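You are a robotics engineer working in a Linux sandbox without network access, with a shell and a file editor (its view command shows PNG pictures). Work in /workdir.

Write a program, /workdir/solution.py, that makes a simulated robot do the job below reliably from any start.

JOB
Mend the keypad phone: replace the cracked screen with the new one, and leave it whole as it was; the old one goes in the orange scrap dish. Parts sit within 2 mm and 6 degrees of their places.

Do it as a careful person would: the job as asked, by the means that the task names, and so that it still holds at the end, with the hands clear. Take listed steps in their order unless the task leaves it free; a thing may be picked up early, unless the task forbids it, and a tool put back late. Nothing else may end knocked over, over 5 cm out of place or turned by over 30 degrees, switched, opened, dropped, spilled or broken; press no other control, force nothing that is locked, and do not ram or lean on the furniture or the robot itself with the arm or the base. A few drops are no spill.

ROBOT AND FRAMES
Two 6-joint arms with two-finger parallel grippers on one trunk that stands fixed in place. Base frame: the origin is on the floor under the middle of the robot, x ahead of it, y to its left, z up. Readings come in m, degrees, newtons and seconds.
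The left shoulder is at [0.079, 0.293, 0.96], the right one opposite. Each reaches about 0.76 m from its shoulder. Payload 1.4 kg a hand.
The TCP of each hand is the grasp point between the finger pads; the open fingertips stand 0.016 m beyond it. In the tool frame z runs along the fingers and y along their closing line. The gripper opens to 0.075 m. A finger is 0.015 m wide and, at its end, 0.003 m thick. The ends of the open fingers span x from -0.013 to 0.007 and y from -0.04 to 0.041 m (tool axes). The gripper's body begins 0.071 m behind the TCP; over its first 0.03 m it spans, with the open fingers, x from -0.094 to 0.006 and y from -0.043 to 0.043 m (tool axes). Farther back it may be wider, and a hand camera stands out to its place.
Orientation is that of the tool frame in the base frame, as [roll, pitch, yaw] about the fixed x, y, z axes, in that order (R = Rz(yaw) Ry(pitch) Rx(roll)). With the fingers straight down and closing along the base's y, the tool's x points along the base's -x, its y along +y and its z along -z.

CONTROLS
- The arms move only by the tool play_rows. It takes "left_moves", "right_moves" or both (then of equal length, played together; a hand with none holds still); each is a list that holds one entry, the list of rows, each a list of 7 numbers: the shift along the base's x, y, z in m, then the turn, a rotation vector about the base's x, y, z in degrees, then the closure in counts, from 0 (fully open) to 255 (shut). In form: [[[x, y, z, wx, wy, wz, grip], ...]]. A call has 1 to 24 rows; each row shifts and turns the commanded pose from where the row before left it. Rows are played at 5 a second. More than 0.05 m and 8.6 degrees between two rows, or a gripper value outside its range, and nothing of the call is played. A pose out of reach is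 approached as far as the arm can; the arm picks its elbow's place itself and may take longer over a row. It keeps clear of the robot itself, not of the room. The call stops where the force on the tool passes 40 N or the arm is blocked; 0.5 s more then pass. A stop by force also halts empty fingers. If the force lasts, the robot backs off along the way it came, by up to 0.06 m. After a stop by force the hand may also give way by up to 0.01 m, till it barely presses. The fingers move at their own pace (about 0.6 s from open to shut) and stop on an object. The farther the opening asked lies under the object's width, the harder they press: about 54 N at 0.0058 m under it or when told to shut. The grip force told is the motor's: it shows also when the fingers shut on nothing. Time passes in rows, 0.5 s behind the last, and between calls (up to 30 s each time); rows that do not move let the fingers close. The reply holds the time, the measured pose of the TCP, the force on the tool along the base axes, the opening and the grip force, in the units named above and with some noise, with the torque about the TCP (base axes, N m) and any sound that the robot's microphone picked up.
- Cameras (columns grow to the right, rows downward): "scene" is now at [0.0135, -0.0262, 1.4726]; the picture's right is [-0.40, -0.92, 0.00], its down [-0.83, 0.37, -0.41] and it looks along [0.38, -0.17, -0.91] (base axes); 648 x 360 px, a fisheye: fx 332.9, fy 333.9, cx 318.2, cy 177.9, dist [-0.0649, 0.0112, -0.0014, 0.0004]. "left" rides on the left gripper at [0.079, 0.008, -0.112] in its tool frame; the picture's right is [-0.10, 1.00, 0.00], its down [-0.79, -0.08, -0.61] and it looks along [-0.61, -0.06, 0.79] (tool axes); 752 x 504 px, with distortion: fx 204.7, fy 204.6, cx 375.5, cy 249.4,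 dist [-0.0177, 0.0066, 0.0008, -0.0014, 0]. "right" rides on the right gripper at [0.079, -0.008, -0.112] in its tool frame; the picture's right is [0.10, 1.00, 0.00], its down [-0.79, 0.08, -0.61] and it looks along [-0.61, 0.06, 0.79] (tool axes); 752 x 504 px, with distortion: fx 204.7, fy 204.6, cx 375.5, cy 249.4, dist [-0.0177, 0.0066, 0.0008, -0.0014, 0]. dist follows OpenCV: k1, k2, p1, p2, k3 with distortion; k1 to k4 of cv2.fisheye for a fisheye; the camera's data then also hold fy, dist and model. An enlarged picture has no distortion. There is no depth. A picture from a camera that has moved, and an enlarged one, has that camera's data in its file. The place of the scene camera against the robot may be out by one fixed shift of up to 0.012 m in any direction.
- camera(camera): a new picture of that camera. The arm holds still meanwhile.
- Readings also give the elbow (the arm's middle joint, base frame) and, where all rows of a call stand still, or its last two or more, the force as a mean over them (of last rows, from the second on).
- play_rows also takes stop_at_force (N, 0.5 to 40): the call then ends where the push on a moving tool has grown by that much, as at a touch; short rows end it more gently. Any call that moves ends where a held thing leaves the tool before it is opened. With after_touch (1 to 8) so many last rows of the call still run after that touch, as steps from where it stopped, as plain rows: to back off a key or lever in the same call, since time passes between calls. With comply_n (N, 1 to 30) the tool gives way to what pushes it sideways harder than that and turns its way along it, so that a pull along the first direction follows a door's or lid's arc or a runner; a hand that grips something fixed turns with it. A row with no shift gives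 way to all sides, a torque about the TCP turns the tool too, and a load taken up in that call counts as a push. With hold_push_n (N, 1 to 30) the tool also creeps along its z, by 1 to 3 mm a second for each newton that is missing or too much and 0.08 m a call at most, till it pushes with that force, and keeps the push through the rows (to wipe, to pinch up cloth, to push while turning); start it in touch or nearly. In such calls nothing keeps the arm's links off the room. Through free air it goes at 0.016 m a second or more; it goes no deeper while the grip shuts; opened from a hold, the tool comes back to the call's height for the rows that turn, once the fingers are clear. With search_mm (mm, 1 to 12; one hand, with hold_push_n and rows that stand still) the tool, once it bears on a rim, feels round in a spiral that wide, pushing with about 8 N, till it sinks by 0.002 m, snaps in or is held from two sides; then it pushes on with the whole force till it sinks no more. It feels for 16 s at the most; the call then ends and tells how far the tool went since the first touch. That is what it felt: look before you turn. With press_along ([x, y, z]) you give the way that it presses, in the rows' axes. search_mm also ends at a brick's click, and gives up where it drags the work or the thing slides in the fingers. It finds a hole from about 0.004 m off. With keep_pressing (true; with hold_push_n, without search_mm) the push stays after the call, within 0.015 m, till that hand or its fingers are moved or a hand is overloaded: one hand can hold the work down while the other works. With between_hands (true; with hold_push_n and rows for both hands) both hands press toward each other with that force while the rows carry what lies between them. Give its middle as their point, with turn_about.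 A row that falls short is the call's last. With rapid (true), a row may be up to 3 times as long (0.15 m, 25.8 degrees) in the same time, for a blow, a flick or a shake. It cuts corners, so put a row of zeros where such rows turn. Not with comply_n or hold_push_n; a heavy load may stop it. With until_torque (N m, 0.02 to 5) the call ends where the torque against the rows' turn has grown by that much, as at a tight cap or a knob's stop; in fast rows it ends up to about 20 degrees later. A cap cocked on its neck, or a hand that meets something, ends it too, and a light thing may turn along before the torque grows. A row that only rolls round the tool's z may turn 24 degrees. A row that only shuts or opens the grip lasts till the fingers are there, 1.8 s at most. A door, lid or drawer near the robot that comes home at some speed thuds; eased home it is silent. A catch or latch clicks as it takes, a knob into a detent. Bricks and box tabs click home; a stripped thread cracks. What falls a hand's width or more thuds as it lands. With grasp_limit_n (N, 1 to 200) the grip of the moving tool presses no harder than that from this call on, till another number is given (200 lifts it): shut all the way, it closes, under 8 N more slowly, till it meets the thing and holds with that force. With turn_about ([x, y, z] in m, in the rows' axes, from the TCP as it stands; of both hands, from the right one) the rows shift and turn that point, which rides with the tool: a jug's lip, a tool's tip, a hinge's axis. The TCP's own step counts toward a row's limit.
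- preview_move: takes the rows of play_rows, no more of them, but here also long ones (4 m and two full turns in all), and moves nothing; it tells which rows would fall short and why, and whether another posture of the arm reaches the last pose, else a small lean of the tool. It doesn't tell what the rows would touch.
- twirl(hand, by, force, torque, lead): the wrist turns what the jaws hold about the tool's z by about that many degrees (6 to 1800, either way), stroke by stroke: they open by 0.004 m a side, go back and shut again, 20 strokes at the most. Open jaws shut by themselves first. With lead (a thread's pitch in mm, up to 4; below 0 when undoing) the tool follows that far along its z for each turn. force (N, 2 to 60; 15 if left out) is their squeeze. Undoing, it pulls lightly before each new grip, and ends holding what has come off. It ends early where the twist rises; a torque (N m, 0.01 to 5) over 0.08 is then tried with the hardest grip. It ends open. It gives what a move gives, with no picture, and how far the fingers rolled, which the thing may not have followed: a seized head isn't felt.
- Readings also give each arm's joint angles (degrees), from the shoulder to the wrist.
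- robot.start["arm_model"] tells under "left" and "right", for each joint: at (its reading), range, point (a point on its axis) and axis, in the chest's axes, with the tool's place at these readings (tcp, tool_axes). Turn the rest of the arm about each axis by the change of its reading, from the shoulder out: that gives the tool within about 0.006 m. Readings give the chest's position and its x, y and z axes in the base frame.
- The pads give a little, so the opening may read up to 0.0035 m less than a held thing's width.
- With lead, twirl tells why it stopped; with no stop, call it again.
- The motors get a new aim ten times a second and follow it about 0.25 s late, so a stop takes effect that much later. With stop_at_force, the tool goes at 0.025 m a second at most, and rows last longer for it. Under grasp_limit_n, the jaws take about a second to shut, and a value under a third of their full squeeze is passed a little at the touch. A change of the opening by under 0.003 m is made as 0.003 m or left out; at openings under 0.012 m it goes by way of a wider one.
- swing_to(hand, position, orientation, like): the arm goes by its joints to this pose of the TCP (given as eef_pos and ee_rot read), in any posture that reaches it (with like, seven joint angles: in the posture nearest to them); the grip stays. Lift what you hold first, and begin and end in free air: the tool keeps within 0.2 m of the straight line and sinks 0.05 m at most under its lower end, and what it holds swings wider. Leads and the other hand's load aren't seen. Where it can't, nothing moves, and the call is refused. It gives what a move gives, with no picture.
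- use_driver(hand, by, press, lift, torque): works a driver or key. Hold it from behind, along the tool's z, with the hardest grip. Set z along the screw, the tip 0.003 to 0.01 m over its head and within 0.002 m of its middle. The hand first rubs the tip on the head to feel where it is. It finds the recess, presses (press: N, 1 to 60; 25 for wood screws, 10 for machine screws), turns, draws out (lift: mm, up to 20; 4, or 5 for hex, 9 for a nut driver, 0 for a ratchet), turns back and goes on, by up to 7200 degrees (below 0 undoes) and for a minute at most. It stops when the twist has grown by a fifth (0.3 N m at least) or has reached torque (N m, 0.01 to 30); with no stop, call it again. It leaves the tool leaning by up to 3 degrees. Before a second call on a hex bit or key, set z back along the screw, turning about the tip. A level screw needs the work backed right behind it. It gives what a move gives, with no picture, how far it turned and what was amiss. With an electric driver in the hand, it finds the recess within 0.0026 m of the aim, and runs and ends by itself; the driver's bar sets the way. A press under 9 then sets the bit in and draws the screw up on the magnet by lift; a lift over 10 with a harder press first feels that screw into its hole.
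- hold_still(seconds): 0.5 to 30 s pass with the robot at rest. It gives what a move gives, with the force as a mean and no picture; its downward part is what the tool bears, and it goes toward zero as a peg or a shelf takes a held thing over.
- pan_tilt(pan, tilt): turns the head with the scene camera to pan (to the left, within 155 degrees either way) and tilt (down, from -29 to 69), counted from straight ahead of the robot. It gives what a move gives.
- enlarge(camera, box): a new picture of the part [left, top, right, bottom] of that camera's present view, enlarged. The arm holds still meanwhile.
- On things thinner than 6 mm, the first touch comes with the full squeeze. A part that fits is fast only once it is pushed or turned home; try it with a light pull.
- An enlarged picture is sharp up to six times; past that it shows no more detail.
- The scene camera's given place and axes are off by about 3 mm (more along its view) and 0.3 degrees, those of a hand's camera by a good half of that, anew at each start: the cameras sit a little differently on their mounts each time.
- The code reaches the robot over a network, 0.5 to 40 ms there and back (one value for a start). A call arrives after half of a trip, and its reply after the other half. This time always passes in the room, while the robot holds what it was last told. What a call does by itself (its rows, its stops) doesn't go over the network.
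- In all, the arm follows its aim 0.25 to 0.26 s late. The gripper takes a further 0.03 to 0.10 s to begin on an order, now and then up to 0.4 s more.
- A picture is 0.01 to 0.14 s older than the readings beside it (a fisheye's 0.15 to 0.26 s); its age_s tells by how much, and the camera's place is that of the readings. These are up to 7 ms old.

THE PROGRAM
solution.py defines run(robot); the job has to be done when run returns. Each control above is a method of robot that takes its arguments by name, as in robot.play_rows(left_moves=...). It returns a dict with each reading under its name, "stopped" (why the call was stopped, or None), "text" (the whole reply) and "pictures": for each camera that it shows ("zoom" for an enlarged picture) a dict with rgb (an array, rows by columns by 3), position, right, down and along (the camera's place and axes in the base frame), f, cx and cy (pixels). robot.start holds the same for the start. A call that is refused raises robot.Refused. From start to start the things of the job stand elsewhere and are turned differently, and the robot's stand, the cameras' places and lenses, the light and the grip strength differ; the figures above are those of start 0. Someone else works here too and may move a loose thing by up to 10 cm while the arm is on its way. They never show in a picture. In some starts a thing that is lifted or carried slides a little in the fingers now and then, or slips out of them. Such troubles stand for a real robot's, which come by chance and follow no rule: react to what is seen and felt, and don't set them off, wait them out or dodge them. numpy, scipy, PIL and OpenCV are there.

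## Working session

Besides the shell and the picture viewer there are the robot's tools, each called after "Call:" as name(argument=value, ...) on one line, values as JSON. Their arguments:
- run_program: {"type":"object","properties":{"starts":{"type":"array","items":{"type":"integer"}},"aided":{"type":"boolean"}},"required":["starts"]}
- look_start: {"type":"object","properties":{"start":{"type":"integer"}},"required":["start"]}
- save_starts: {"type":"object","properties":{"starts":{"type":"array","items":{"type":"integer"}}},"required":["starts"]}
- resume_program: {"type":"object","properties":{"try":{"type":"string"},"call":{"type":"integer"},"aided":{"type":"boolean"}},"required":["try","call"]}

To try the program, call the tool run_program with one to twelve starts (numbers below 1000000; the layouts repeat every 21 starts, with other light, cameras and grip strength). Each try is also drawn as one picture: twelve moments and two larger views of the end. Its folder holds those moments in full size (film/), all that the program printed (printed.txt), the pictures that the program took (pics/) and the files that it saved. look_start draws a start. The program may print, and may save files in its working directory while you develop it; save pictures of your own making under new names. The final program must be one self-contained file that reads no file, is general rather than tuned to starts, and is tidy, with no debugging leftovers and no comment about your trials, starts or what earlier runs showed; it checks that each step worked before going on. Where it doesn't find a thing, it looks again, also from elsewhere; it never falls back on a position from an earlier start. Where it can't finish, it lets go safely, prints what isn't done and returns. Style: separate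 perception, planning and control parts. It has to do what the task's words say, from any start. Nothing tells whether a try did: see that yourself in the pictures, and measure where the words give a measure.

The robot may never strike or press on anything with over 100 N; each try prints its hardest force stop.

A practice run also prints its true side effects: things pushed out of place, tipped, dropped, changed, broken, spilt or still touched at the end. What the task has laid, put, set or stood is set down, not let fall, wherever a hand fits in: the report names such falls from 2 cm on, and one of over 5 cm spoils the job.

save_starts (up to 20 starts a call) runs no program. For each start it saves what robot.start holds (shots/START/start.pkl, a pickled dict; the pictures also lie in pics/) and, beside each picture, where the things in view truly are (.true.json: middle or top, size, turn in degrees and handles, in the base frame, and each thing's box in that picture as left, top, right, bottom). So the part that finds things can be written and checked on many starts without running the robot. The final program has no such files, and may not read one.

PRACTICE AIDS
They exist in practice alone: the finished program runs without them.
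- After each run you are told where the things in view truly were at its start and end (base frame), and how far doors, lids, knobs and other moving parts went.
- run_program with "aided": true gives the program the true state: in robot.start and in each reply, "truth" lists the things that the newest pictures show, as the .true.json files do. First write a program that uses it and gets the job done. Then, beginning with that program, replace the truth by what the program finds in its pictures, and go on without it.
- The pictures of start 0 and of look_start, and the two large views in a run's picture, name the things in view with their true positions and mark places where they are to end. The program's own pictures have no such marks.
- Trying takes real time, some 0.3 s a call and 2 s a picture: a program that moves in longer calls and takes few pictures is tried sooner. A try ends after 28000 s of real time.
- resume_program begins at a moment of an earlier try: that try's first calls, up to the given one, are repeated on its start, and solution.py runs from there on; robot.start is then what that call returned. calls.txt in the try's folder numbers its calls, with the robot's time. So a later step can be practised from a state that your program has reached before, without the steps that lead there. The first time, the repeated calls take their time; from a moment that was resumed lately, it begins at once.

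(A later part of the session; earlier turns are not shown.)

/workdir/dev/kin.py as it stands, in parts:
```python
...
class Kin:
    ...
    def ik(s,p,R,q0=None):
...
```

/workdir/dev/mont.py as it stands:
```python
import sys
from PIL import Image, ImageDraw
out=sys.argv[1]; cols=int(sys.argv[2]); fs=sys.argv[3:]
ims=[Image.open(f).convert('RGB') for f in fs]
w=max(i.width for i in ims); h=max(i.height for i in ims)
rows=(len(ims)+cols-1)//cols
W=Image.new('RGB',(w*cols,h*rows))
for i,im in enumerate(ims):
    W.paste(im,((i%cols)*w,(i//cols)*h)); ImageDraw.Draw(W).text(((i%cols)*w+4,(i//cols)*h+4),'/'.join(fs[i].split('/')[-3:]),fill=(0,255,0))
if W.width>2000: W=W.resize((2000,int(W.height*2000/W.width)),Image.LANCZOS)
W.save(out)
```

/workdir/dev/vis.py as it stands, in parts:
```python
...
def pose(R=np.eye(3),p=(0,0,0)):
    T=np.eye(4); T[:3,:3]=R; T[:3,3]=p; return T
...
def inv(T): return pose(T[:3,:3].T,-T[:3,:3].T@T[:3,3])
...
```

View /tmp/m.png

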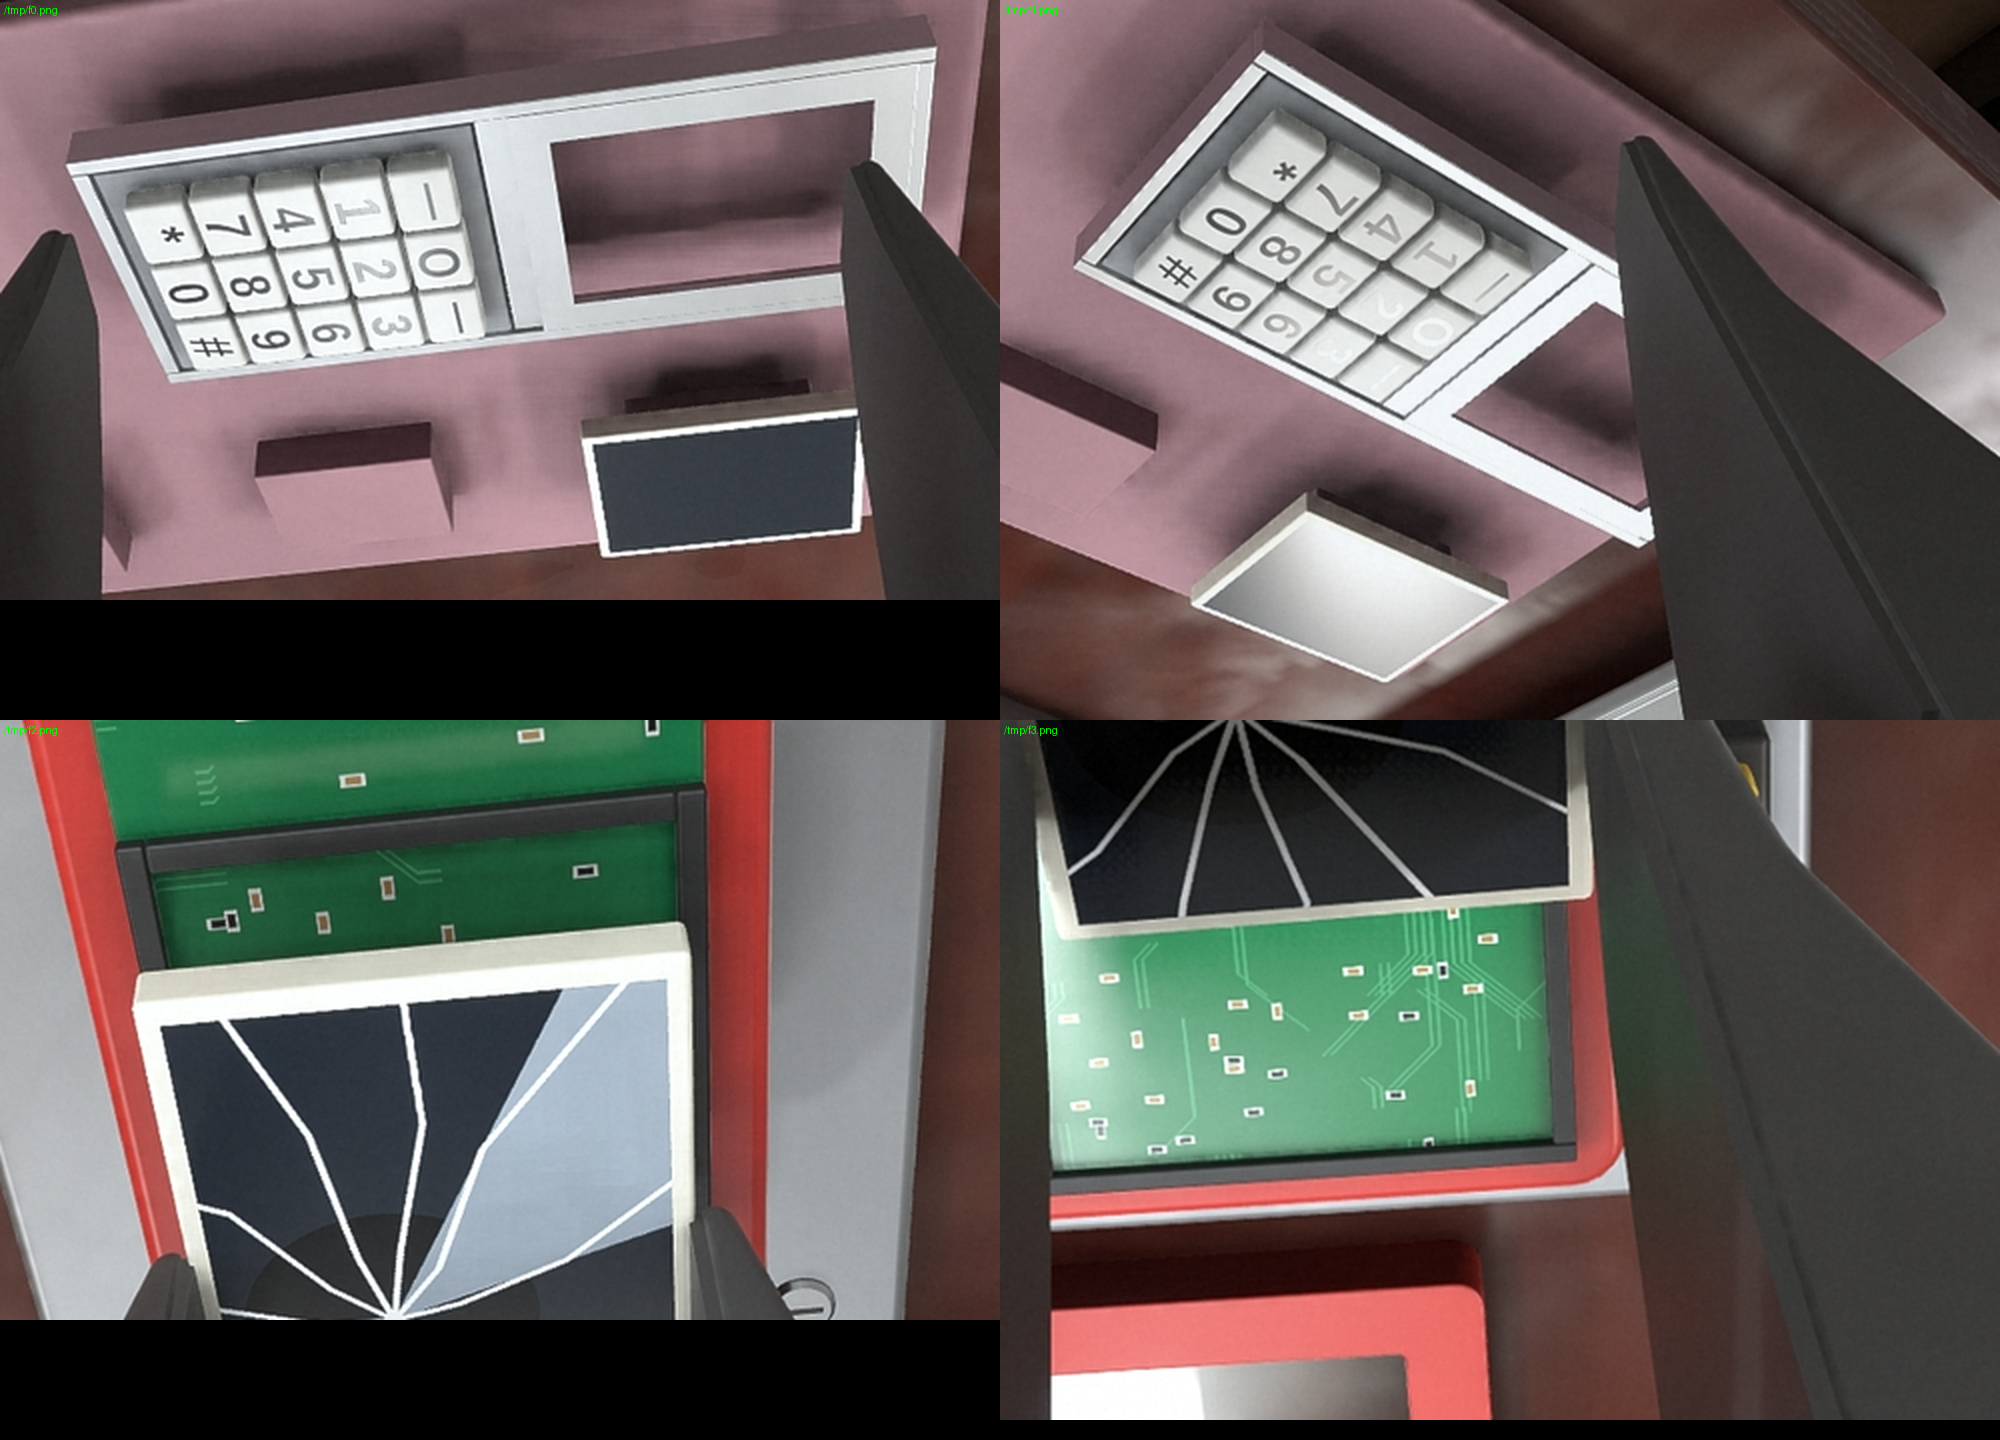

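```bash
cd /workdir/dev; cat t10.py; for r in 008 009 010 011 013 014 015 017; do echo "=== $r"; sed -n '/^def run/,$p' ../runs/${r}_start2/solution.py; head -c 1800 ../runs/${r}_start2/printed.txt; done
```

```text
import sys; sys.path.insert(0,'/workdir/dev')
from vis import *; from kin import *
D=pickle.load(open('runs/017_start2/id.pkl','rb')); st=pickle.load(open('shots/2/start.pkl','rb')); K=Kin(st,'left')
q=np.array([d['joint angles'] for d in D])[:,K.idx]; F=np.array([d['mean force'] for d in D]); M=np.array([d['torque'] for d in D]); c=np.array([d['c'] for d in D])
P=np.array([d['eef_pos'] for d in D])*1000; R=Rot.from_euler('xyz',[d['ee_rot'] for d in D],degrees=True); w=(R*R[0].inv()).as_rotvec(degrees=True)
J=K.fk(q.mean(0))[2]; tau=-np.c_[F,M]@J
Jd=J*np.pi/180; Jd[:3]*=1000; Jd[3:]*=180/np.pi; print(Jd)
qc=c@np.linalg.inv(Jd).T; qq=np.c_[P-P[0],w]@np.linalg.inv(Jd).T; print('q from pose vs read',(qq-(q-q[0])).std(0))
q=q-q[0]
print('tau sd',tau.std(0),'max',tau.max(0),'min',tau.min(0),'mean',tau.mean(0))
lag=qc-q
for i in range(6):
    s=slice(40,None)
    A=np.c_[qc[s,i],-q[s,i],np.ones(110)]; b=np.linalg.lstsq(A,tau[s,i],rcond=None)[0]; print(i,'kp',b[:2]*180/np.pi,'res',(tau[s,i]-A@b).std(),'corr',np.corrcoef(lag[s,i],tau[s,i])[0,1])
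az=np.arctan2(P[0,1]-293,P[0,0]-79); Rz=Rot.from_euler('z',-az).as_matrix()
Wr=np.c_[F@Rz.T,M@Rz.T][40:]
print('wrench sd (radial,tang,z)',Wr.std(0)); print(np.corrcoef(Wr.T))
dq=np.diff(qq,axis=0)[39:]
S=np.tanh(dq/.1); A=np.c_[S,np.ones(len(S))]; B=np.linalg.lstsq(A,Wr,rcond=None)[0]; print('sign reg'); print(B.T,(Wr-A@B).std(0))
A=np.c_[lag[40:],np.ones(len(S))]; B=np.linalg.lstsq(A,Wr,rcond=None)[0]; print('lag reg'); print(B.T,(Wr-A@B).std(0))
Jr=np.r_[Rz@J[:3],Rz@J[3:]]; print('-J^-T'); print(-np.linalg.inv(Jr).T); print(Jr)
for i in range(6):
    s=slice(40,None); k=np.abs(dq[:,i])>.15
    e=(qc-qq)[s,i]; print(i,'moved',k.sum(),'lag when +',e[dq[:,i]>.15].mean(),e[dq[:,i]>.15].std(),'lag when -',e[dq[:,i]<-.15].mean(),e[dq[:,i]<-.15].std())
Fr=(F@Rz.T)[:,0]
e=(qq-qc)[:,2]
for k in (0,.05,.1,.15):
    n=e+k*Fr
    for nm,s in (('small',slice(0,40)),('rand',slice(40,None))):
        v=n[s]-n[s].mean(); print(k,nm,'sd',v.std().round(2),'step sd',np.diff(v).std().round(2),'acf',[round(np.corrcoef(v[:-j],v[j:])[0,1],2) for j in (1,2,3,5,8)])
print('-----')
dc=np.diff(qc,axis=0)[39:]; pl=(qc-qq)[39:-1]; Y=np.diff(qq,axis=0)[39:]
for nm,X in (('dc',dc),('dc,pl',np.c_[dc,pl]),('dc,pl,Fr',np.c_[dc,pl,Fr[39:-1]]),('dc,Fr',np.c_[dc,Fr[39:-1]])):
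    A=np.c_[X,np.ones(len(X))]; B=np.linalg.lstsq(A,Y,rcond=None)[0]; r=Y-A@B; print(nm,'res',r.std(0),'cart',(r@Jd.T).std(0)); print(B.T)
print(np.corrcoef(r.T))
sz=np.linalg.norm(np.diff(c[:,:3],axis=0),axis=1)[39:]
A=np.c_[dc,pl,Fr[39:-1],np.ones(110)]; r=Y-A@np.linalg.lstsq(A,Y,rcond=None)[0]
for lo,hi in((0,1.3),(1.3,2),(2,2.7),(2.7,9)):
    k=(sz>lo)&(sz<=hi); print(lo,hi,k.sum(),np.sqrt(((r[k]@Jd.T)**2).mean(0)),np.sqrt((r[k]**2).mean(0)))
=== 008
def run(robot):
    x=E(robot); W=flat(415,0,750)
    x.dp=np.array([0.2,12.8,-3.6]); x.dR=twist([0,0,0,1.2,3.7,4.0])[:3,:3]
    robot.play_rows(right_moves=[[[0,-0.03,0,0,0,0,0]]*6])
    r=robot.preview_move(left_moves=[[[0,0,0.001,0,0,0,0]]]); print(r)
    def trace(tag,n=8):
        out=[(x.last['time_s'],x.read()[:3,3],x.last['left_force'])]
        for i in range(n):
            x.call('hold_still',seconds=0.5); out.append((x.last['time_s'],x.read()[:3,3],x.last['left_force']))
        print(tag); 
        for t,p,f in out: print('   ',t,p-out[-1][1],f)
    x.step_to(hpose(W,0,0,70,6)); trace('big')
    for i in range(4): x.locate(W,m_whole(),(0,0,35),110,40 if i==0 else 0); time.sleep(.1)
    x.rel([0,0,-15],step=5); 
    for i in range(4): x.locate(W,m_whole(),(0,0,35),110)
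    trace('15 down',4)
    for d in ([0,0,3],[0,0,-3],[3,0,0],[-3,0,0],[0,3,0],[0,-3,0]):
        p=x.read()[:3,3]; x.rel(d); trace(str(d),4); print('  moved',x.read()[:3,3]-p)
    for d in ([0,0,3],[0,0,-3],[3,0,0],[-3,0,0],[0,3,0],[0,-3,0]):
        p=x.read()[:3,3]; x.rel(d,step=.3); trace(str(d)+' slow',2); print('  moved',x.read()[:3,3]-p)
    x.dump()
{'stopped': None, 'text': 'every row is in reach', 'every row is in reach': '', 'pictures': {}}
big
    4.5 [ 0.   0.5 -0.3] [-8.0, 6.8, -0.4]
    5.5 [0.  0.2 0. ] [-2.3, 1.6, 0.4]
    6.6 [0.  0.2 0. ] [-3.4, 1.4, 0.6]
    7.6 [0.  0.1 0. ] [-2.3, 2.2, 0.2]
    8.6 [0.  0.1 0. ] [-1.9, 1.7, -0.4]
    9.6 [0.  0.1 0. ] [-2.4, 2.9, -0.2]
    10.6 [0.  0.1 0. ] [-1.9, 2.3, -0.4]
    11.7 [0. 0. 0.] [-3.1, 1.6, 0.0]
    12.7 [0. 0. 0.] [-2.0, 2.0, -0.3]
  locate q 0.98 n 335 hand [ 0.7  -1.11 73.69] dp [-0.15 13.   -3.09] dR [1.01 3.61 3.94]
  locate q 0.99 n 335 hand [ 0.7  -1.12 73.69] dp [-0.16 12.99 -3.09] dR [1.01 3.61 3.93]
  locate q 0.99 n 335 hand [ 0.68 -1.13 73.7 ] dp [-0.18 12.98 -3.09] dR [1.01 3.59 3.93]
  locate q 0.99 n 335 hand [ 0.68 -1.14 73.69] dp [-0.17 12.98 -3.1 ] dR [1.01 3.6  3.93]
  locate q 0.92 n 334 hand [ 0.81 -1.44 60.33] dp [-0.27 12.5  -3.25] dR [1.13 3.68 3.98]
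  locate q 0.92 n 334 hand [ 0.81 -1.43 60.33] dp [-0.28 12.51 -3.25] dR [1.12 3.68 3.98]
  locate q 0.92 n 334 hand [ 0.8  -1.43 60.33] dp [-0.28 12.51 -3.26] dR [1.12 3.69 3.98]
  locate q 0.93 n 334 hand [ 0.8  -1.43 60.33] dp [-0.28 12.51 -3.26] dR [1.12 3.68 3.98]
15 down
    14.8 [0.1 0.  0.1] [0.7, -0.1, 0.6]
    16.2 [0.1 0.  0.1] [0.5, -0.2, 0.7]
    17.3 [0.1 0.  0.1] [-0.7, 1.2, 0.7]
    18.3 [0. 0. 0.] [-0.6, -0.3, 0.8]
    19.3 [0. 0. 0.] [-0.7, -0.2, -0.8]
[0, 0, 3]
    20.0 [0.1 0.  0.2] [0.6, -1.1, 0.9]
    21.1 [0.1 0.  0.1] [0.9, -0.4, 0.6]
    22.1 [0.1 0.  0. ] [-0.3, 0.3, 1.3]
    23.1 [0. 0. 0.] [1.2, -0.4, -0.7]
    24.1 [0. 0. 0.] [0.6, 0.0, 0.8]
  moved [-0.8 -0.1 -0.4]
[0, 0, -3]
    24.8 [ 0.2 -0.1  0.2] [0.8, -0.6, 0.5]
    25.9 [0.1 0.  0.2] [0.2, 0.2, 1.0]
    26.9 [0.1 0.  0.1] [0.4, -0.1, 0.2]
    27.9 [0.  0.  0.1] [-0.1, 0.0, 0.1]
    28.9 [0. 0. 0=== 009
def run(robot):
    x=E(robot); W=flat(415,0,750); K=Kin(robot.start,'left')
    x.dp=np.array([0.2,12.8,-3.6]); x.dR=twist([0,0,0,1.2,3.7,4.0])[:3,:3]
    robot.play_rows(right_moves=[[[0,-0.03,0,0,0,0,0]]*6])
    C=x.read()
    def track():
        nonlocal C
        for row in x.log[-1][1]['left_moves'][0]:
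            C=pose(Rot.from_rotvec(row[3:6],degrees=True).as_matrix()@C[:3,:3],C[:3,3]+np.array(row[:3])*1000)
    x.step_to(hpose(W,0,0,70,12)); track()
    def qof(T): return K.ik(T[:3,3]/1000,T[:3,:3],np.array(x.last['left_joint angles'])[K.idx])[0]
    def play(qs):
        rows=[]; A=C
        for q in qs:
            p,R,_=K.fk(q); rows.append([*map(float,p-A[:3,3]/1000),*map(float,Rot.from_matrix(R@A[:3,:3].T).as_rotvec(degrees=True)),0]); A=pose(R,p*1000)
        x.call('play_rows',left_moves=[rows]); track()
    rng=np.random.default_rng(0); q0=qof(C); out=[]
    x.locate(W,m_whole(),(0,0,35),110,40)
    for i in range(120):
        qc=qof(C); qr=qof(x.read())
        tgt=q0+rng.uniform(-1,1,6)*np.array([.7,1,1.4,1.2,1,1])
        n=[1,4,10][i%3]
        play([qc+(tgt-qc)*(k+1)/n for k in range(n)])
        H=None
        if i<60: x.locate(W,m_whole(),(0,0,35),110); H=x.hand()
        out.append(dict(n=n,qc0=qc,q0=qr,qc=qof(C),q=qof(x.read()),H=H,read=x.read(),F=x.last['left_force'],M=x.last['left_torque']))
    pickle.dump(out,open('id.pkl','wb'))
  locate q 0.96 n 337 hand [-1.3   1.53 70.55] dp [-0.38 13.22 -4.53] dR [0.71 3.6  3.71]
  locate q 0.89 n 338 hand [ 8.36 -6.4  75.73] dp [-1.92 12.57 -6.99] dR [1.02 3.77 3.52]
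  locate q 0.96 n 327 hand [-3.55  5.12 66.5 ] dp [-0.97 12.06 -4.9 ] dR [0.86 3.58 3.65]
  locate q 0.92 n 332 hand [-1.43  0.22 67.33] dp [-0.13 13.52 -5.87] dR [0.84 3.67 3.74]
  locate q 0.90 n 335 hand [ 5.25 -5.59 72.58] dp [-1.95 11.18 -6.23] dR [0.86 3.63 3.43]
  locate q 0.97 n 325 hand [-11.43   8.87  63.56] dp [-0.87 12.45 -4.74] dR [0.86 3.51 3.7 ]
  locate q 0.94 n 333 hand [-0.74 -0.99 73.14] dp [-0.92 12.55 -5.25] dR [0.93 3.59 3.7 ]
  locate q 0.93 n 330 hand [-6.75  4.28 60.94] dp [-0.78 11.95 -4.15] dR [0.85 3.6  3.67]
  locate q 0.95 n 335 hand [-5.09  2.03 67.78] dp [-0.76 12.87 -5.51] dR [0.92 3.64 3.76]
  locate q 0.91 n 340 hand [ 0.52  5.63 63.16] dp [-1.76 11.33 -4.94] dR [0.72 3.54 3.59]
  locate q 0.97 n 338 hand [-0.69  5.68 67.99] dp [-1.32 12.76 -6.49] dR [1.14 3.51 3.55]
  locate q 0.93 n 325 hand [ 4.37 -1.23 77.  ] dp [-0.68 12.82 -5.79] dR [0.81 3.76 3.7 ]
  locate q 0.88 n 329 hand [ 4.75 -1.5  66.46] dp [-0.2  12.49 -5.13] dR [0.85 3.74 3.68]
  locate q 0.87 n 332 hand [-0.3   1.53 62.3 ] dp [-0.13 13.03 -4.89] dR [0.75 3.63 3.73]
  locate q 0.90 n 332 hand [-7.51  1.62 60.85] dp [-0.16 13.13 -5.34] dR [0.87 3.63 3.81]
  locate q 0.97 n 329 hand [-9.01  4.42 63.6 ] dp [-1.27 11.41 -4.28] dR [0.93 3.55 3.59]
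  locate q 0.89 n 329 hand [ 1.81 -2.38 69.08] dp [ 0.49 14.04 -4.82] dR [0.82 3.78 3.94]
  locate q 0.95 n 341 hand [-7.9  10.16 55.43] dp [-1.56 11.45 -4.58] dR [0.86 3.48 3.64]
  locate q 0.89 n 331 hand [-2.04 -1.46 62.94] dp [ 0.01 13.44 -5.44] dR [0.96 3.6  3.9 ]
  locate q 0.89 n 342 hand [-0.15  3.01 59.51] dp [-1.94 11.06 -5.89] dR [0.73 3.68 3.4=== 010
def run(robot):
    x=E(robot); W=flat(415,0,750); K=Kin(robot.start,'left')
    x.dp=np.array([0.2,12.8,-3.6]); x.dR=twist([0,0,0,1.2,3.7,4.0])[:3,:3]
    robot.play_rows(right_moves=[[[0,-0.03,0,0,0,0,0]]*6])
    x.step_to(hpose(W,0,0,70,12),hold=3)
    def series(tag,f,n=16):
        P=[x.read()[:3,3]]; F=[]
        for i in range(n):
            x.call('play_rows',left_moves=[[[v/1000 for v in r[:3]]+list(r[3:])+[0]*(7-len(r)) for r in f(i)]]); P.append(x.read()[:3,3]); F.append(x.last['left_force'])
        P=np.array(P); print(tag,'step sd',np.diff(P,axis=0).std(0),'pos sd',P.std(0),'F sd',np.std(F,0),'net',P[-1]-P[0]); print(np.round(P-P[0],1).T)
    series('zero',lambda i:[[0,0,0]])
    for a in (0.01,0.05,0.2,0.5):
        series(f'+-{a}',lambda i:[[0,0,a*(-1)**i]])
    series('5x0.05',lambda i:[[0,0,.05*(-1)**i]]*5)
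    series('0.5 then zeros',lambda i:[[0,0,.5*(-1)**i]]+[[0,0,0]]*4)
    series('rot 0.05',lambda i:[[0,0,0,0,0,0.05*(-1)**i]])
    series('grip',lambda i:[[0,0,0,0,0,0,60*(i%2)]])
    series('down .3',lambda i:[[0,0,-.3]],30)
    series('y .3',lambda i:[[0,.3,0]],30)
    series('x .3',lambda i:[[.3,0,0]],30)
    series('there and back 10',lambda i:[[0,0,5],[0,0,5],[0,0,-5],[0,0,-5]])
    series('there and back 10 slow',lambda i:[[0,0,5],[0,0,5],[0,0,-5],[0,0,-3],[0,0,-1],[0,0,-.5],[0,0,-.25],[0,0,-.15],[0,0,-.07],[0,0,-.03]])
    x.dump()
zero step sd [0.03 0.04 0.02] pos sd [0.06 0.1  0.05] F sd [0.46 0.58 0.44] net [ 0.2 -0.3  0.1]
[[ 0.   0.   0.   0.   0.   0.   0.1  0.1  0.1  0.1  0.1  0.1  0.1  0.1  0.1  0.1  0.2]
 [ 0.   0.   0.   0.  -0.1 -0.1 -0.1 -0.1 -0.1 -0.2 -0.2 -0.2 -0.2 -0.2 -0.3 -0.3 -0.3]
 [ 0.   0.   0.   0.   0.   0.   0.1  0.1  0.1  0.1  0.1  0.1  0.1  0.1  0.1  0.1  0.1]]
+-0.01 step sd [0.02 0.03 0.  ] pos sd [0.04 0.08 0.  ] F sd [0.46 0.41 0.43] net [ 0.1 -0.2  0. ]
[[ 0.   0.   0.   0.   0.   0.   0.   0.   0.   0.   0.   0.   0.   0.1  0.1  0.1  0.1]
 [ 0.   0.   0.   0.  -0.1 -0.1 -0.1 -0.1 -0.1 -0.1 -0.2 -0.2 -0.2 -0.2 -0.2 -0.2 -0.2]
 [ 0.   0.   0.   0.   0.   0.   0.   0.   0.   0.   0.   0.   0.   0.   0.   0.   0. ]]
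+-0.05 step sd [0.11 0.17 0.18] pos sd [0.15 0.21 0.25] F sd [0.93 1.17 0.33] net [ 0.2 -0.2 -0.4]
[[ 0.   0.  -0.1 -0.1 -0.1 -0.1 -0.1  0.2  0.2  0.4  0.2  0.2  0.2  0.2  0.2  0.2  0.2]
 [ 0.   0.   0.1  0.1  0.1  0.1  0.1  0.4  0.3  0.5  0.   0.  -0.2 -0.2 -0.2 -0.2 -0.2]
 [ 0.   0.   0.1  0.1  0.1  0.1  0.1  0.4  0.2 -0.3 -0.1 -0.1 -0.4 -0.4 -0.4 -0.4 -0.4]]
+-0.2 step sd [0.2  0.18 0.23] pos sd [0.36 0.24 0.4 ] F sd [1.3  1.41 0.62] net [ 0.7 -0.4  0.4]
[[ 0.   0.1  0.1  0.   0.   0.   0.2  0.1  0.1 -0.2  0.2  0.2  0.7  0.8  1.   0.9  0.7]
 [ 0.   0.   0.  -0.1 -0.1 -0.1  0.3  0.5  0.5  0.2  0.1  0.1 -0.2 -0.3 -0.1 -0.1 -0.4]
 [ 0.  -0.1 -0.1  0.  -0.1  0.1 -0.3 -0.6 -0.6 -0.6 -0.4 -0.3  0.3  0.5  0.7  0.5  0.4]]
+-0.5 step sd [0.21 0.24 0.21] pos sd [0.37 0.21 0.35] F sd [0.98 1.16 0.54] net [-1.2  0.6 -1.5]
[[ 0.  -0.5 -0.5 -0.8 -0.7 -0.7 -0.7 -1.  -0.9 -0.6 -0.9 -1.2 -1.3 -1.3 -1.4 -1.4 -1.2]
 [ 0.   0.4  0.4 -0.1  0.   0.   0.  -0.3  0.   0.3  0.   0.1  0.1  0.1  0.2  0.2  0.6]
 [ 0.  -0.5 -0.6 -0.6 -0.8 -0.7 -0.7 -0.5 -0.9 -0.7 -1.1 -1.  -1.1 -1.1 -=== 011
def run(robot):
    x=E(robot); W=flat(415,0,750); x.grip=0
    x.dp=np.array([0.2,12.8,-3.6]); x.dR=twist([0,0,0,1.2,3.7,4.0])[:3,:3]
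    x.locate(W,m_framed(),(0,0,35),110,60)
    x.jaws(56)
    x.go(hpose(W,0,0,45,3)); x.locate(W,m_framed(),(0,0,35),110)
    x.go(hpose(W,0,0,32.0,3),tol=.5,step=5); x.locate(W,m_framed(),(0,0,35),110)
    x.go(hpose(W,0,0,32.0,3),tol=.5,step=5); x.locate(W,m_framed(),(0,0,35),110)
    r=x.jaws(0,grasp_limit_n=25); x.show('grip',PARTS); x.locate(W,m_framed(),(0,0,35),110)
    for i in range(8):
        r=x.rel([0,0,2]); x.call('camera',camera='left') if i%3==2 else None; x.show('up',PARTS)
    x.zoom(app(W,(0,0,45)),110)
    x.rel([0,0,30]); x.zoom(app(W,(0,0,45)),110); x.show('up',PARTS)
    x.go(hpose(W,-3,110,80,6),n=1)
    scene_zoom(x,np.array([415,0,780.]),25)
    x.show('',PARTS)
    x.zoom(app(W,(0,0,30)),70)
    x.dump()
  locate q 0.88 n 345 hand [-0.78 -3.98 74.56] dp [-1.29 11.21 -3.93] dR [0.92 2.76 3.71]
  locate q 0.81 n 275 hand [ 2.05  0.46 48.28] dp [-0.25 11.79 -2.41] dR [1.09 2.91 4.07]
  locate q 0.97 n 231 hand [ 1.86 -0.04 32.1 ] dp [ 0.29 12.87 -2.19] dR [1.12 3.07 4.24]
  locate q 0.99 n 228 hand [ 0.46 -0.08 31.09] dp [ 0.67 13.08 -2.62] dR [1.27 2.99 4.24]
grip 71.2 hand [414.71   0.26 781.79] F [-1.2, 3.0, 0.3] [0.27, 0.48, -0.16] open 0.0431 21.5 None
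      new screen [0.446, 0.132, 0.766] -86.0 0 [0.764, 0.768]
      keypad [0.388, 0.0, 0.786] -90.0 0 [0.783, 0.79]
      screen frame [0.415, 0.0, 0.783] -90.0 0 [0.78, 0.787]
      front cover [0.402, -0.073, 0.754] -90.0 0 [0.75, 0.758]
      cracked screen [0.442, 0.0, 0.783] -90.0 0 [0.781, 0.785]
  locate q 0.99 n 186 hand [-0.55  0.28 31.84] dp [ 0.42 13.1  -2.57] dR [1.12 3.02 4.21]
up 72.2 hand [413.73   0.81 781.74] F [-9.1, 8.2, -0.6] None open 0.0431 21.8 None
      new screen [0.446, 0.132, 0.766] -86.0 0 [0.764, 0.768]
      keypad [0.388, 0.0, 0.786] -90.0 0 [0.783, 0.79]
      screen frame [0.415, 0.0, 0.783] -90.0 0 [0.78, 0.787]
      front cover [0.402, -0.073, 0.754] -90.0 0 [0.75, 0.758]
      cracked screen [0.442, 0.0, 0.783] -90.0 0 [0.781, 0.785]
   !! heard pop
up 72.9 hand [414.75   0.28 784.34] F [-0.1, 1.0, -0.2] None open 0.0431 21.1 None
      new screen [0.446, 0.132, 0.766] -86.0 0 [0.764, 0.768]
      keypad [0.389, 0.0, 0.789] -90.0 0 [0.785, 0.793]
      screen frame [0.415, 0.0, 0.786] -90.0 0 [0.782, 0.789]
      front cover [0.402, -0.073, 0.754] -90.0 0 [0.75, 0.758]
      cracked screen [0.442, 0.0, 0.783] -90.0 0 [0.781, 0.785]
up 73.6 hand [415.31  -0.42 786.03] F [5.8, -5.0, 0.0] None open 0.0431 21.4 None
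      new screen [0.446, 0.132, 0.766] -86.0 0 [0.764, 0.768]
      ke=== 013
def run(robot):
    x=E(robot); W=flat(415,0,750); x.grip=0
    x.dp=np.array([-1,11.2,-3.6]); x.dR=twist([0,0,0,1.2,3.0,4.0])[:3,:3]
    m=m_board(); Q=(10,0,33)
    x.locate(W,m,Q,100,60)
    x.jaws(44)
    x.go(hpose(W,27,0,45,8)); x.locate(W,m,Q,100)
    x.go(hpose(W,27,0,36.0,8),tol=.5,step=5); x.locate(W,m,Q,100); x.show()
    for i in range(10):
        x.rel([0,0,-1]); x.rel([0,0,0]); x.locate(W,m,Q,100); x.show(); print('    read',x.read()[:3,3])
    r=x.jaws(0,grasp_limit_n=20); x.show('grip',PARTS); x.locate(W,m,Q,100)
    for i in range(8):
        r=x.rel([0,0,2]); x.show('up')
    x.zoom(app(W,(27,0,45)),70)
    x.rel([0,0,30]); x.zoom(app(W,(27,0,45)),110); x.show('up',PARTS)
    x.dump()
  locate q 0.87 n 382 hand [15.93 -4.23 72.71] dp [-1.94 11.13 -4.66] dR [0.45 3.13 3.61]
  locate q 0.98 n 303 hand [28.02  0.71 46.08] dp [-1.3  11.75 -3.9 ] dR [0.49 3.19 3.69]
  locate q 0.99 n 295 hand [26.97  0.01 36.36] dp [-1.62 11.36 -4.03] dR [0.66 3.19 3.72]
 125.9 hand [441.97   0.01 786.36] F [-2.0, 0.7, -0.5] None open 0.0441 0.0 None
  locate q 0.98 n 293 hand [27.07 -0.05 36.43] dp [-1.53 11.7  -4.06] dR [0.66 3.17 3.72]
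 127.5 hand [442.07  -0.05 786.43] F [-0.9, 1.4, -0.9] [-1.54, 1.44, -0.11] open 0.0441 0.2 None
    read [444.1 -12.7 807.1]
  locate q 0.99 n 294 hand [27.09 -0.02 36.41] dp [-1.5  11.73 -3.98] dR [0.65 3.18 3.72]
 129.0 hand [442.09  -0.02 786.41] F [-2.1, 1.3, 0.0] [-2.06, 1.14, -0.15] open 0.0441 0.1 None
    read [444.1 -12.7 807. ]
  locate q 0.99 n 296 hand [27.13 -0.02 36.42] dp [-1.46 11.73 -3.97] dR [0.66 3.17 3.72]
 130.6 hand [442.13  -0.02 786.42] F [-1.9, 1.6, 0.2] [-2.08, 1.26, -0.14] open 0.0441 0.0 None
    read [444.1 -12.7 807. ]
  locate q 0.99 n 294 hand [27.14  0.02 36.24] dp [-1.46 11.77 -3.95] dR [0.65 3.2  3.73]
 132.1 hand [442.14   0.02 786.24] F [-1.3, 0.7, 0.3] [-1.59, 0.78, 0.3] open 0.0441 0.0 None
    read [444.1 -12.7 806.8]
  locate q 0.99 n 295 hand [27.45 -0.19 35.91] dp [-1.24 11.56 -3.68] dR [0.59 3.19 3.73]
 133.7 hand [442.45  -0.19 785.91] F [-1.2, 0.5, 0.7] [-0.89, 0.51, 0.76] open 0.0441 0.1 None
    read [444.2 -12.7 806.2]
  locate q 0.99 n 298 hand [27.45 -0.15 34.3 ] dp [-1.54 11.69 -4.08] dR [0.67 3.2  3.73]
 135.2 hand [442.45  -0.15 784.3 ] F [-2.0, 1.0, 0.2] [-1.3, 0.96, 0.39] open 0.0441 0.0 None
    read [444.5 -12.8 805. ]
  locate q 0.98 n 297 hand [27.76 -0.35 34.21] dp [-1.53 11.7  -4.08] dR [0.62 3.12 3.74]
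 136.8 hand [442.76  -0.35 784.21] F [-1.3, 1.4, 0.7] [-1.21, 0.16, 0.33]=== 014
def run(robot):
    x=E(robot); W=flat(415,0,750); x.grip=0
    x.dp=np.array([-1,11.2,-3.6]); x.dR=twist([0,0,0,1.2,3.0,4.0])[:3,:3]
    m=m_board(); Q=(10,0,33)
    x.locate(W,m,Q,100,60)
    x.jaws(44)
    x.go(hpose(W,27,0,45,8)); x.locate(W,m,Q,100)
    x.go(hpose(W,27,0,36.0,8),tol=.5,step=5); x.locate(W,m,Q,100); x.show()
    for i in range(10):
        if x.hand()[2,3]<784.5: break
        x.rel([0,0,-1]); x.locate(W,m,Q,100); x.show()
    x.jaws(37)
    for i in range(8):
        x.rel([0,0,-1]); x.locate(W,m,Q,100); x.show()
    r=x.jaws(0,grasp_limit_n=20); x.show('grip',PARTS); x.locate(W,m,Q,100)
    for i in range(12):
        r=x.rel([0,0,2]); x.show('up')
    x.zoom(app(W,(27,0,45)),70)
    x.rel([0,0,30]); x.zoom(app(W,(27,0,45)),110); x.show('up',PARTS)
    orbit(x,np.array([440,0,783.]),[(0,-5,215,80),(-45,0,215,80),(-90,0,215,85),(-90,-10,215,60),(-130,0,215,80)])
    x.dump()
  locate q 0.85 n 382 hand [15.78 -4.3  72.56] dp [-2.09 11.06 -4.8 ] dR [0.52 2.95 3.6 ]
  locate q 0.84 n 348 hand [27.7   1.25 45.66] dp [-1.23 11.97 -4.12] dR [0.69 2.87 3.7 ]
  locate q 0.96 n 297 hand [27.53  0.65 34.63] dp [-1.5  11.37 -3.96] dR [0.68 2.83 3.71]
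 125.8 hand [442.53   0.65 784.63] F [-7.1, 4.6, -0.2] None open 0.0441 0.0 None
  locate q 0.96 n 294 hand [27.35  0.76 34.48] dp [-0.68 12.88 -4.11] dR [0.75 2.84 3.91]
 126.6 hand [442.35   0.76 784.48] F [2.6, -0.6, -0.1] None open 0.0441 0.0 None
  locate q 0.97 n 299 hand [26.31  0.22 31.  ] dp [-0.59 12.6  -4.09] dR [0.76 2.88 3.87]
 128.4 hand [441.31   0.22 781.  ] F [1.1, -0.8, -1.1] None open 0.0386 16.9 None
  locate q 0.96 n 299 hand [26.3   0.21 31.02] dp [-0.53 12.99 -4.57] dR [0.76 2.99 3.97]
 129.3 hand [441.3    0.21 781.02] F [7.2, -5.1, 0.4] None open 0.0386 17.7 None
  locate q 0.97 n 299 hand [26.3   0.22 31.01] dp [-0.83 12.4  -4.07] dR [0.74 2.98 3.88]
 130.1 hand [441.3    0.22 781.01] F [0.5, -0.7, 0.5] None open 0.0386 17.0 None
  locate q 0.96 n 299 hand [26.3   0.23 31.05] dp [-1.23 12.1  -4.44] dR [0.73 3.   3.86]
 131.0 hand [441.3    0.23 781.05] F [4.0, -3.2, 0.5] None open 0.0386 17.0 None
  locate q 0.97 n 297 hand [26.31  0.21 31.02] dp [-0.92 12.39 -4.07] dR [0.76 2.97 3.87]
 131.8 hand [441.31   0.21 781.02] F [2.9, -1.5, 1.6] None open 0.0386 17.3 None
  locate q 0.97 n 298 hand [26.3   0.22 30.99] dp [-0.75 12.62 -4.3 ] dR [0.82 2.92 3.87]
 132.6 hand [441.3    0.22 780.99] F [3.4, -2.8, 1.9] None open 0.0386 18.0 None
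  locate q 0.96 n 298 hand [26.29  0.23 31.01] dp [-0.67 12.6  -3.98] dR [0.69 2.93 3.85]
 133.4 hand [441.29   0.23 781.01] F [3.7, -2.7, 2.0] None open 0.0386 17.0 None
  locate q 0.97 n 298 hand [26.28  0.22 31.03] dp [-0.9  12.53 -4.26] dR [0.79 3=== 015
def run(robot):
    x=E(robot); x.grip=(75-44)/75*255
    def p(tag):
        r=x.last; print(tag,r['time_s'],np.array(r['left_eef_pos'])*1000,r['left_joint angles'],r['left_force'],r.get('left_mean force'),r['left_torque'],r['left_opening'])
    p('start')
    for i in range(3): x.rel([0,0,0]); p('zero')
    for w in (50,44,50,44,60,44,70,44): x.jaws(w); p('jaws %d'%w)
    x.jaws(37); p('37')
start 126.7 [443.6 -13.2 805.3] [38.3, 58.6, 0.0, 56.0, 56.4, 95.9, 34.3] [0.8, -1.7, -0.6] None [0.03, -0.03, -0.03] 0.0441
zero 127.4 [443.5 -13.1 805.2] [38.3, 58.6, 0.0, 56.0, 56.4, 95.9, 34.3] [0.8, -1.1, -0.4] [1.12, -0.9, 0.18] [0.06, -0.02, -0.04] 0.0441
zero 128.1 [443.5 -13.1 805.2] [38.3, 58.6, 0.0, 56.0, 56.4, 95.9, 34.3] [0.7, -0.2, 0.6] [0.65, -0.71, 0.31] [0.02, 0.0, -0.01] 0.0441
zero 128.9 [443.5 -13.1 805.2] [38.3, 58.6, 0.0, 56.0, 56.4, 95.9, 34.3] [0.8, -0.8, 0.8] [0.83, -0.4, 0.25] [0.02, -0.03, 0.02] 0.0441
jaws 50 129.8 [442.1 -12.1 801.6] [38.3, 58.6, 0.0, 56.8, 55.8, 95.8, 34.3] [2.2, -1.5, 0.6] [3.57, -2.63, -0.16] [0.02, -0.02, 0.0] 0.05
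jaws 44 131.2 [441.7 -12.6 803.2] [38.3, 58.6, 0.0, 56.5, 56.2, 95.6, 34.3] [-1.6, 1.1, -0.6] [-1.56, 1.25, -0.48] [0.0, -0.01, 0.02] 0.0429
jaws 50 132.2 [442.3 -13.4 803.7] [38.4, 58.7, 0.0, 56.3, 56.2, 95.6, 34.3] [1.9, -1.6, -0.7] [-0.58, 0.47, -0.51] [-0.03, 0.03, -0.01] 0.05
jaws 44 132.9 [442.2 -13.2 803.4] [38.4, 58.7, 0.0, 56.3, 56.2, 95.6, 34.3] [0.7, -0.2, -0.8] [-1.2, 1.05, 0.14] [-0.01, 0.01, -0.01] 0.046
jaws 60 133.8 [442.4 -12.9 803.5] [38.3, 58.7, 0.0, 56.3, 56.2, 95.6, 34.3] [-1.1, 0.6, 0.7] [-2.03, 1.76, -0.39] [-0.01, -0.05, -0.01] 0.06
jaws 44 135.2 [442.5 -13.5 804.4] [38.3, 58.6, 0.0, 56.1, 56.3, 95.5, 34.1] [-1.7, 1.5, -0.6] [-2.94, 2.64, -0.34] [-0.05, 0.02, 0.0] 0.0441
jaws 70 136.1 [442.5 -13.5 804.5] [38.3, 58.6, 0.0, 56.1, 56.3, 95.5, 34.1] [-0.2, 0.6, 0.5] [1.71, -0.88, -0.32] [0.01, 0.01, -0.04] 0.0701
jaws 44 138.4 [442.  -13.2 803.9] [38.3, 58.6, 0.0, 56.3, 56.3, 95.5, 34.2] [-0.9, -0.1, -0.3] [0.91, -0.47, -0.14] [-0.01, 0.02, -0.02] 0.0431
37 139.9 [442.1 -13.1 803.9] [38.3, 58.6, 0.0, 56.3, 56.3, 95.5, 34.2] [-0.7, 0.0, -0.3] [0.14, -0.12, -0.12] [-0.01, -0.03, -0.02] 0.0361=== 017
def run(robot):
    x=E(robot); W=flat(415,0,750); K=Kin(robot.start,'left')
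    x.dp=np.array([0.2,12.8,-3.6]); x.dR=twist([0,0,0,1.2,3.7,4.0])[:3,:3]
    robot.play_rows(right_moves=[[[0,-0.03,0,0,0,0,0]]*6])
    x.step_to(hpose(W,20,0,70,15),hold=3)
    for s in (0.5,1,2,4):
        F=[x.call('hold_still',seconds=s) for i in range(6)]
        print(s,np.std([f['left_mean force'] if 'left_mean force' in f else f['left_force'] for f in F],0),np.std([f['left_torque'] for f in F],0))
    print(F[-1]['text'])
    rng=np.random.default_rng(0); c=np.zeros(6); D=[]
    for i in range(150):
        if i<40: n=np.r_[0,0,.1*(i%2),0,0,0]
        else: n=c*.7+rng.normal(size=6)*[1,1,1.5,.25,.25,.25]
        d=n-c; c=n
        r=x.call('play_rows',left_moves=[[[*map(float,d[:3]/1000),*map(float,d[3:]),0]]+[[0]*7]*12])
        D.append(dict(c=c,**{k[5:]:r[k] for k in r if k.startswith('left_')}))
    pickle.dump(D,open('id.pkl','wb'))
0.5 [0.1  0.15 0.12] [0.02 0.01 0.01]
1 [0.11 0.15 0.04] [0.03 0.03 0.02]
2 [0.19 0.07 0.17] [0.01 0.01 0.01]
4 [0.13 0.14 0.07] [0.01 0.01 0.01]
time_s: 62.8
left_eef_pos: [0.4331, -0.0131, 0.8423]
left_ee_rot: [-178.8, 18.4, 176.3]
left_force: [-0.8, 1.4, -0.2]
left_mean force: [-0.74, 0.91, 0.14]
left_torque: [-0.02, 0.02, -0.01]
left_opening: 0.075
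left_gripper_force: 0.1
left_joint angles: [40.4, 46.2, 0.0, 70.7, 47.4, 99.9, 35.2]
left_elbow: [0.22, 0.1631, 1.143]
right_eef_pos: [0.254, -0.2794, 1.03]
right_ee_rot: [-180.0, 0.0, -180.0]
right_force: [0.4, -0.8, 0.6]
right_mean force: [0.75, 0.27, 0.13]
right_torque: [-0.02, -0.04, 0.0]
right_opening: 0.075
right_gripper_force: 0.0
right_joint angles: [5.0, -6.3, 0.0, 99.1, 87.1, 90.0, 5.0]
right_elbow: [0.0509, -0.301, 1.222]
chest position: [0.0002, -0.0, 0.9601]
chest axes: [[1.0, 0.0, 0.0], [0.0, 1.0, 0.0], [0.0, 0.0, 1.0]]
head pan, tilt: [-10.3, 59.6]
```

```bash
cd /workdir; cat > dev/t12.py <<'EOF'
import sys; sys.path.insert(0,'/workdir/dev')
from vis import *; from kin import *
D=pickle.load(open('runs/009_start2/id.pkl','rb')); st=pickle.load(open('shots/2/start.pkl','rb')); K=Kin(st,'left')
C=pose(p=(3.7,1,16.2))
rows=[]
for d in D[:60]:
    T=d['H']@inv(C); qt=K.ik(T[:3,3]/1000,T[:3,:3],d['q'])[0]
    rows.append(np.r_[qt-d['q'],d['q']-d['q0'],d['qc']-d['q'],d['q']])
R=np.array(rows); print('delta mean',R[:,:6].mean(0),'sd',R[:,:6].std(0))
for j in range(6):
    dq=R[:,6+j]; lag=R[:,12+j]; de=R[:,j]
    A=np.c_[np.tanh(dq/.1),lag,R[:,18+j]-R[:,18+j].mean(),np.ones(60)]
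    b=np.linalg.lstsq(A,de,rcond=None)[0]; print(j,b,'res',(de-A@b).std().round(3))
    k=dq>.3; m=dq<-.3; print('    lag+',lag[k].mean().round(2),lag[k].std().round(2),'lag-',lag[m].mean().round(2),lag[m].std().round(2),' true lag+',(lag-de+de.mean())[k].mean().round(2),(lag-de+de.mean())[k].std().round(2),'-',(lag-de+de.mean())[m].mean().round(2),(lag-de+de.mean())[m].std().round(2))
print(np.corrcoef(R[:,:6].T))
for r in R[:30]: print(r[0].round(2),r[6].round(2),r[12].round(2),'|',r[1].round(2),r[7].round(2),r[13].round(2),'|',r[2].round(2),r[8].round(2),r[14].round(2))
EOF
python dev/t12.py
```

```text
delta mean [-1.79  1.91 -2.33  4.03 -1.31  2.21] sd [0.14 0.07 0.14 0.12 0.09 0.06]
0 [-0.12 -0.01 -0.09 -1.79] res 0.06
    lag+ 0.21 0.11 lag- -0.06 0.14  true lag+ 0.36 0.1 - -0.2 0.17
1 [-0.01  0.02  0.04  1.91] res 0.07
    lag+ 0.33 0.24 lag- -0.36 0.23  true lag+ 0.32 0.25 - -0.36 0.24
2 [-0.03  0.05  0.06 -2.31] res 0.133
    lag+ -0.31 0.41 lag- -0.48 0.38  true lag+ -0.32 0.42 - -0.47 0.41
3 [ 0.03 -0.01 -0.04  4.04] res 0.119
    lag+ 0.4 0.24 lag- 0.19 0.25  true lag+ 0.4 0.21 - 0.19 0.27
4 [-0.06  0.03 -0.02 -1.32] res 0.074
    lag+ 0.25 0.16 lag- -0.16 0.16  true lag+ 0.32 0.19 - -0.24 0.17
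5 [-0.02  0.03 -0.01  2.2 ] res 0.053
    lag+ 0.14 0.12 lag- 0.01 0.15  true lag+ 0.17 0.13 - -0.01 0.15
[[ 1.    0.11 -0.14  0.08  0.39  0.17]
 [ 0.11  1.   -0.7   0.68  0.07  0.11]
 [-0.14 -0.7   1.   -0.93  0.05 -0.03]
 [ 0.08  0.68 -0.93  1.   -0.03  0.14]
 [ 0.39  0.07  0.05 -0.03  1.    0.06]
 [ 0.17  0.11 -0.03  0.14  0.06  1.  ]]
-1.62 0.01 0.34 | 2.01 -0.14 -0.15 | -2.3 -1.25 0.02
-1.76 0.09 0.21 | 1.93 0.08 0.69 | -2.43 2.18 -0.75
-1.95 0.47 0.08 | 1.92 -0.31 -0.39 | -2.25 0.22 -0.45
-1.52 -0.49 -0.21 | 1.95 0.01 0.38 | -2.32 -1.15 -1.26
-1.83 0.16 0.07 | 1.81 -0.03 0.33 | -2.14 2.15 -0.7
-1.74 -0.03 0.2 | 1.88 0.01 0.33 | -2.31 -2.2 -0.92
-1.78 0.02 -0.1 | 1.91 0.67 0.66 | -2.54 1.8 -0.48
-1.84 0.02 0.03 | 1.93 -0.27 -0.18 | -2.27 -1.43 -0.57
-1.64 -0.77 0.09 | 1.79 0.21 0.6 | -2.19 0.89 -0.35
-1.67 0.04 0.4 | 2.0 -0.26 -0.5 | -2.18 -1.06 -0.24
-1.84 0.19 0.31 | 1.98 -0.39 -0.02 | -2.39 -1.11 -0.13
-1.83 0.07 -0.05 | 2.12 0.8 0.66 | -2.81 1.18 -0.54
-1.93 0.28 0.0 | 1.87 0.28 0.41 | -2.36 0.43 -0.59
-1.94 0.5 0.21 | 1.92 -0.45 -0.13 | -2.28 0.98 -0.85
-1.66 -0.63 0.1 | 1.91 -0.07 0.49 | -2.45 -0.31 -0.67
-2.07 0.7 0.12 | 2.02 0.85 0.11 | -2.69 -2.8 0.18
-1.67 -0.8 -0.17 | 1.88 0.25 -0.14 | -2.31 2.65 -0.02
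-1.91 0.62 0.12 | 1.98 -0.2 -0.03 | -2.42 -1.49 -0.27
-1.63 -0.66 -0.28 | 1.98 -0.24 -0.17 | -2.32 1.15 -0.45
-1.91 0.52 0.2 | 1.91 -0.36 -0.25 | -2.16 0.6 -0.17
-1.7 -0.23 -0.14 | 1.81 -0.21 -0.21 | -2.2 0.29 -0.36
-1.89 0.5 0.11 | 1.77 -0.27 -0.36 | -2.0 -2.44 -0.27
-1.89 0.04 -0.03 | 1.82 0.05 0.27 | -2.27 0.25 -0.07
-1.95 0.17 0.01 | 1.83 -0.17 0.06 | -2.12 1.44 -0.76
-1.59 -0.41 -0.36 | 1.93 0.19 0.95 | -2.45 -0.95 -1.23
-1.61 -0.86 -0.05 | 1.93 0.12 -0.25 | -2.34 -0.89 -0.24
-1.92 0.97 0.29 | 1.82 -0.42 -0.31 | -2.22 1.64 0.31
-1.72 -0.2 -0.15 | 1.92 0.97 0.41 | -2.42 0.26 -0.2
-1.96 0.24 0.16 | 2.06 -0.25 -0.27 | -2.37 -0.84 -0.56
-1.82 -0.02 0.18 | 1.91 -0.08 0.41 | -2.42 1.0 -0.66
```

```bash
cd /workdir; P=runs/007_start2/pics; python dev/mont.py /tmp/m.png 3 $P/051_zoom.png $P/062_zoom.png $P/065_zoom.png $P/069_zoom.png $P/074_zoom.png $P/079_zoom.png;  P=runs/004_start2/pics; python dev/mont.py /tmp/m2.png 3 $P/006_zoom.png $P/009_zoom.png $P/016_zoom.png $P/026_zoom.png $P/030_zoom.png $P/033_zoom.png
```

```text
(no output)
```

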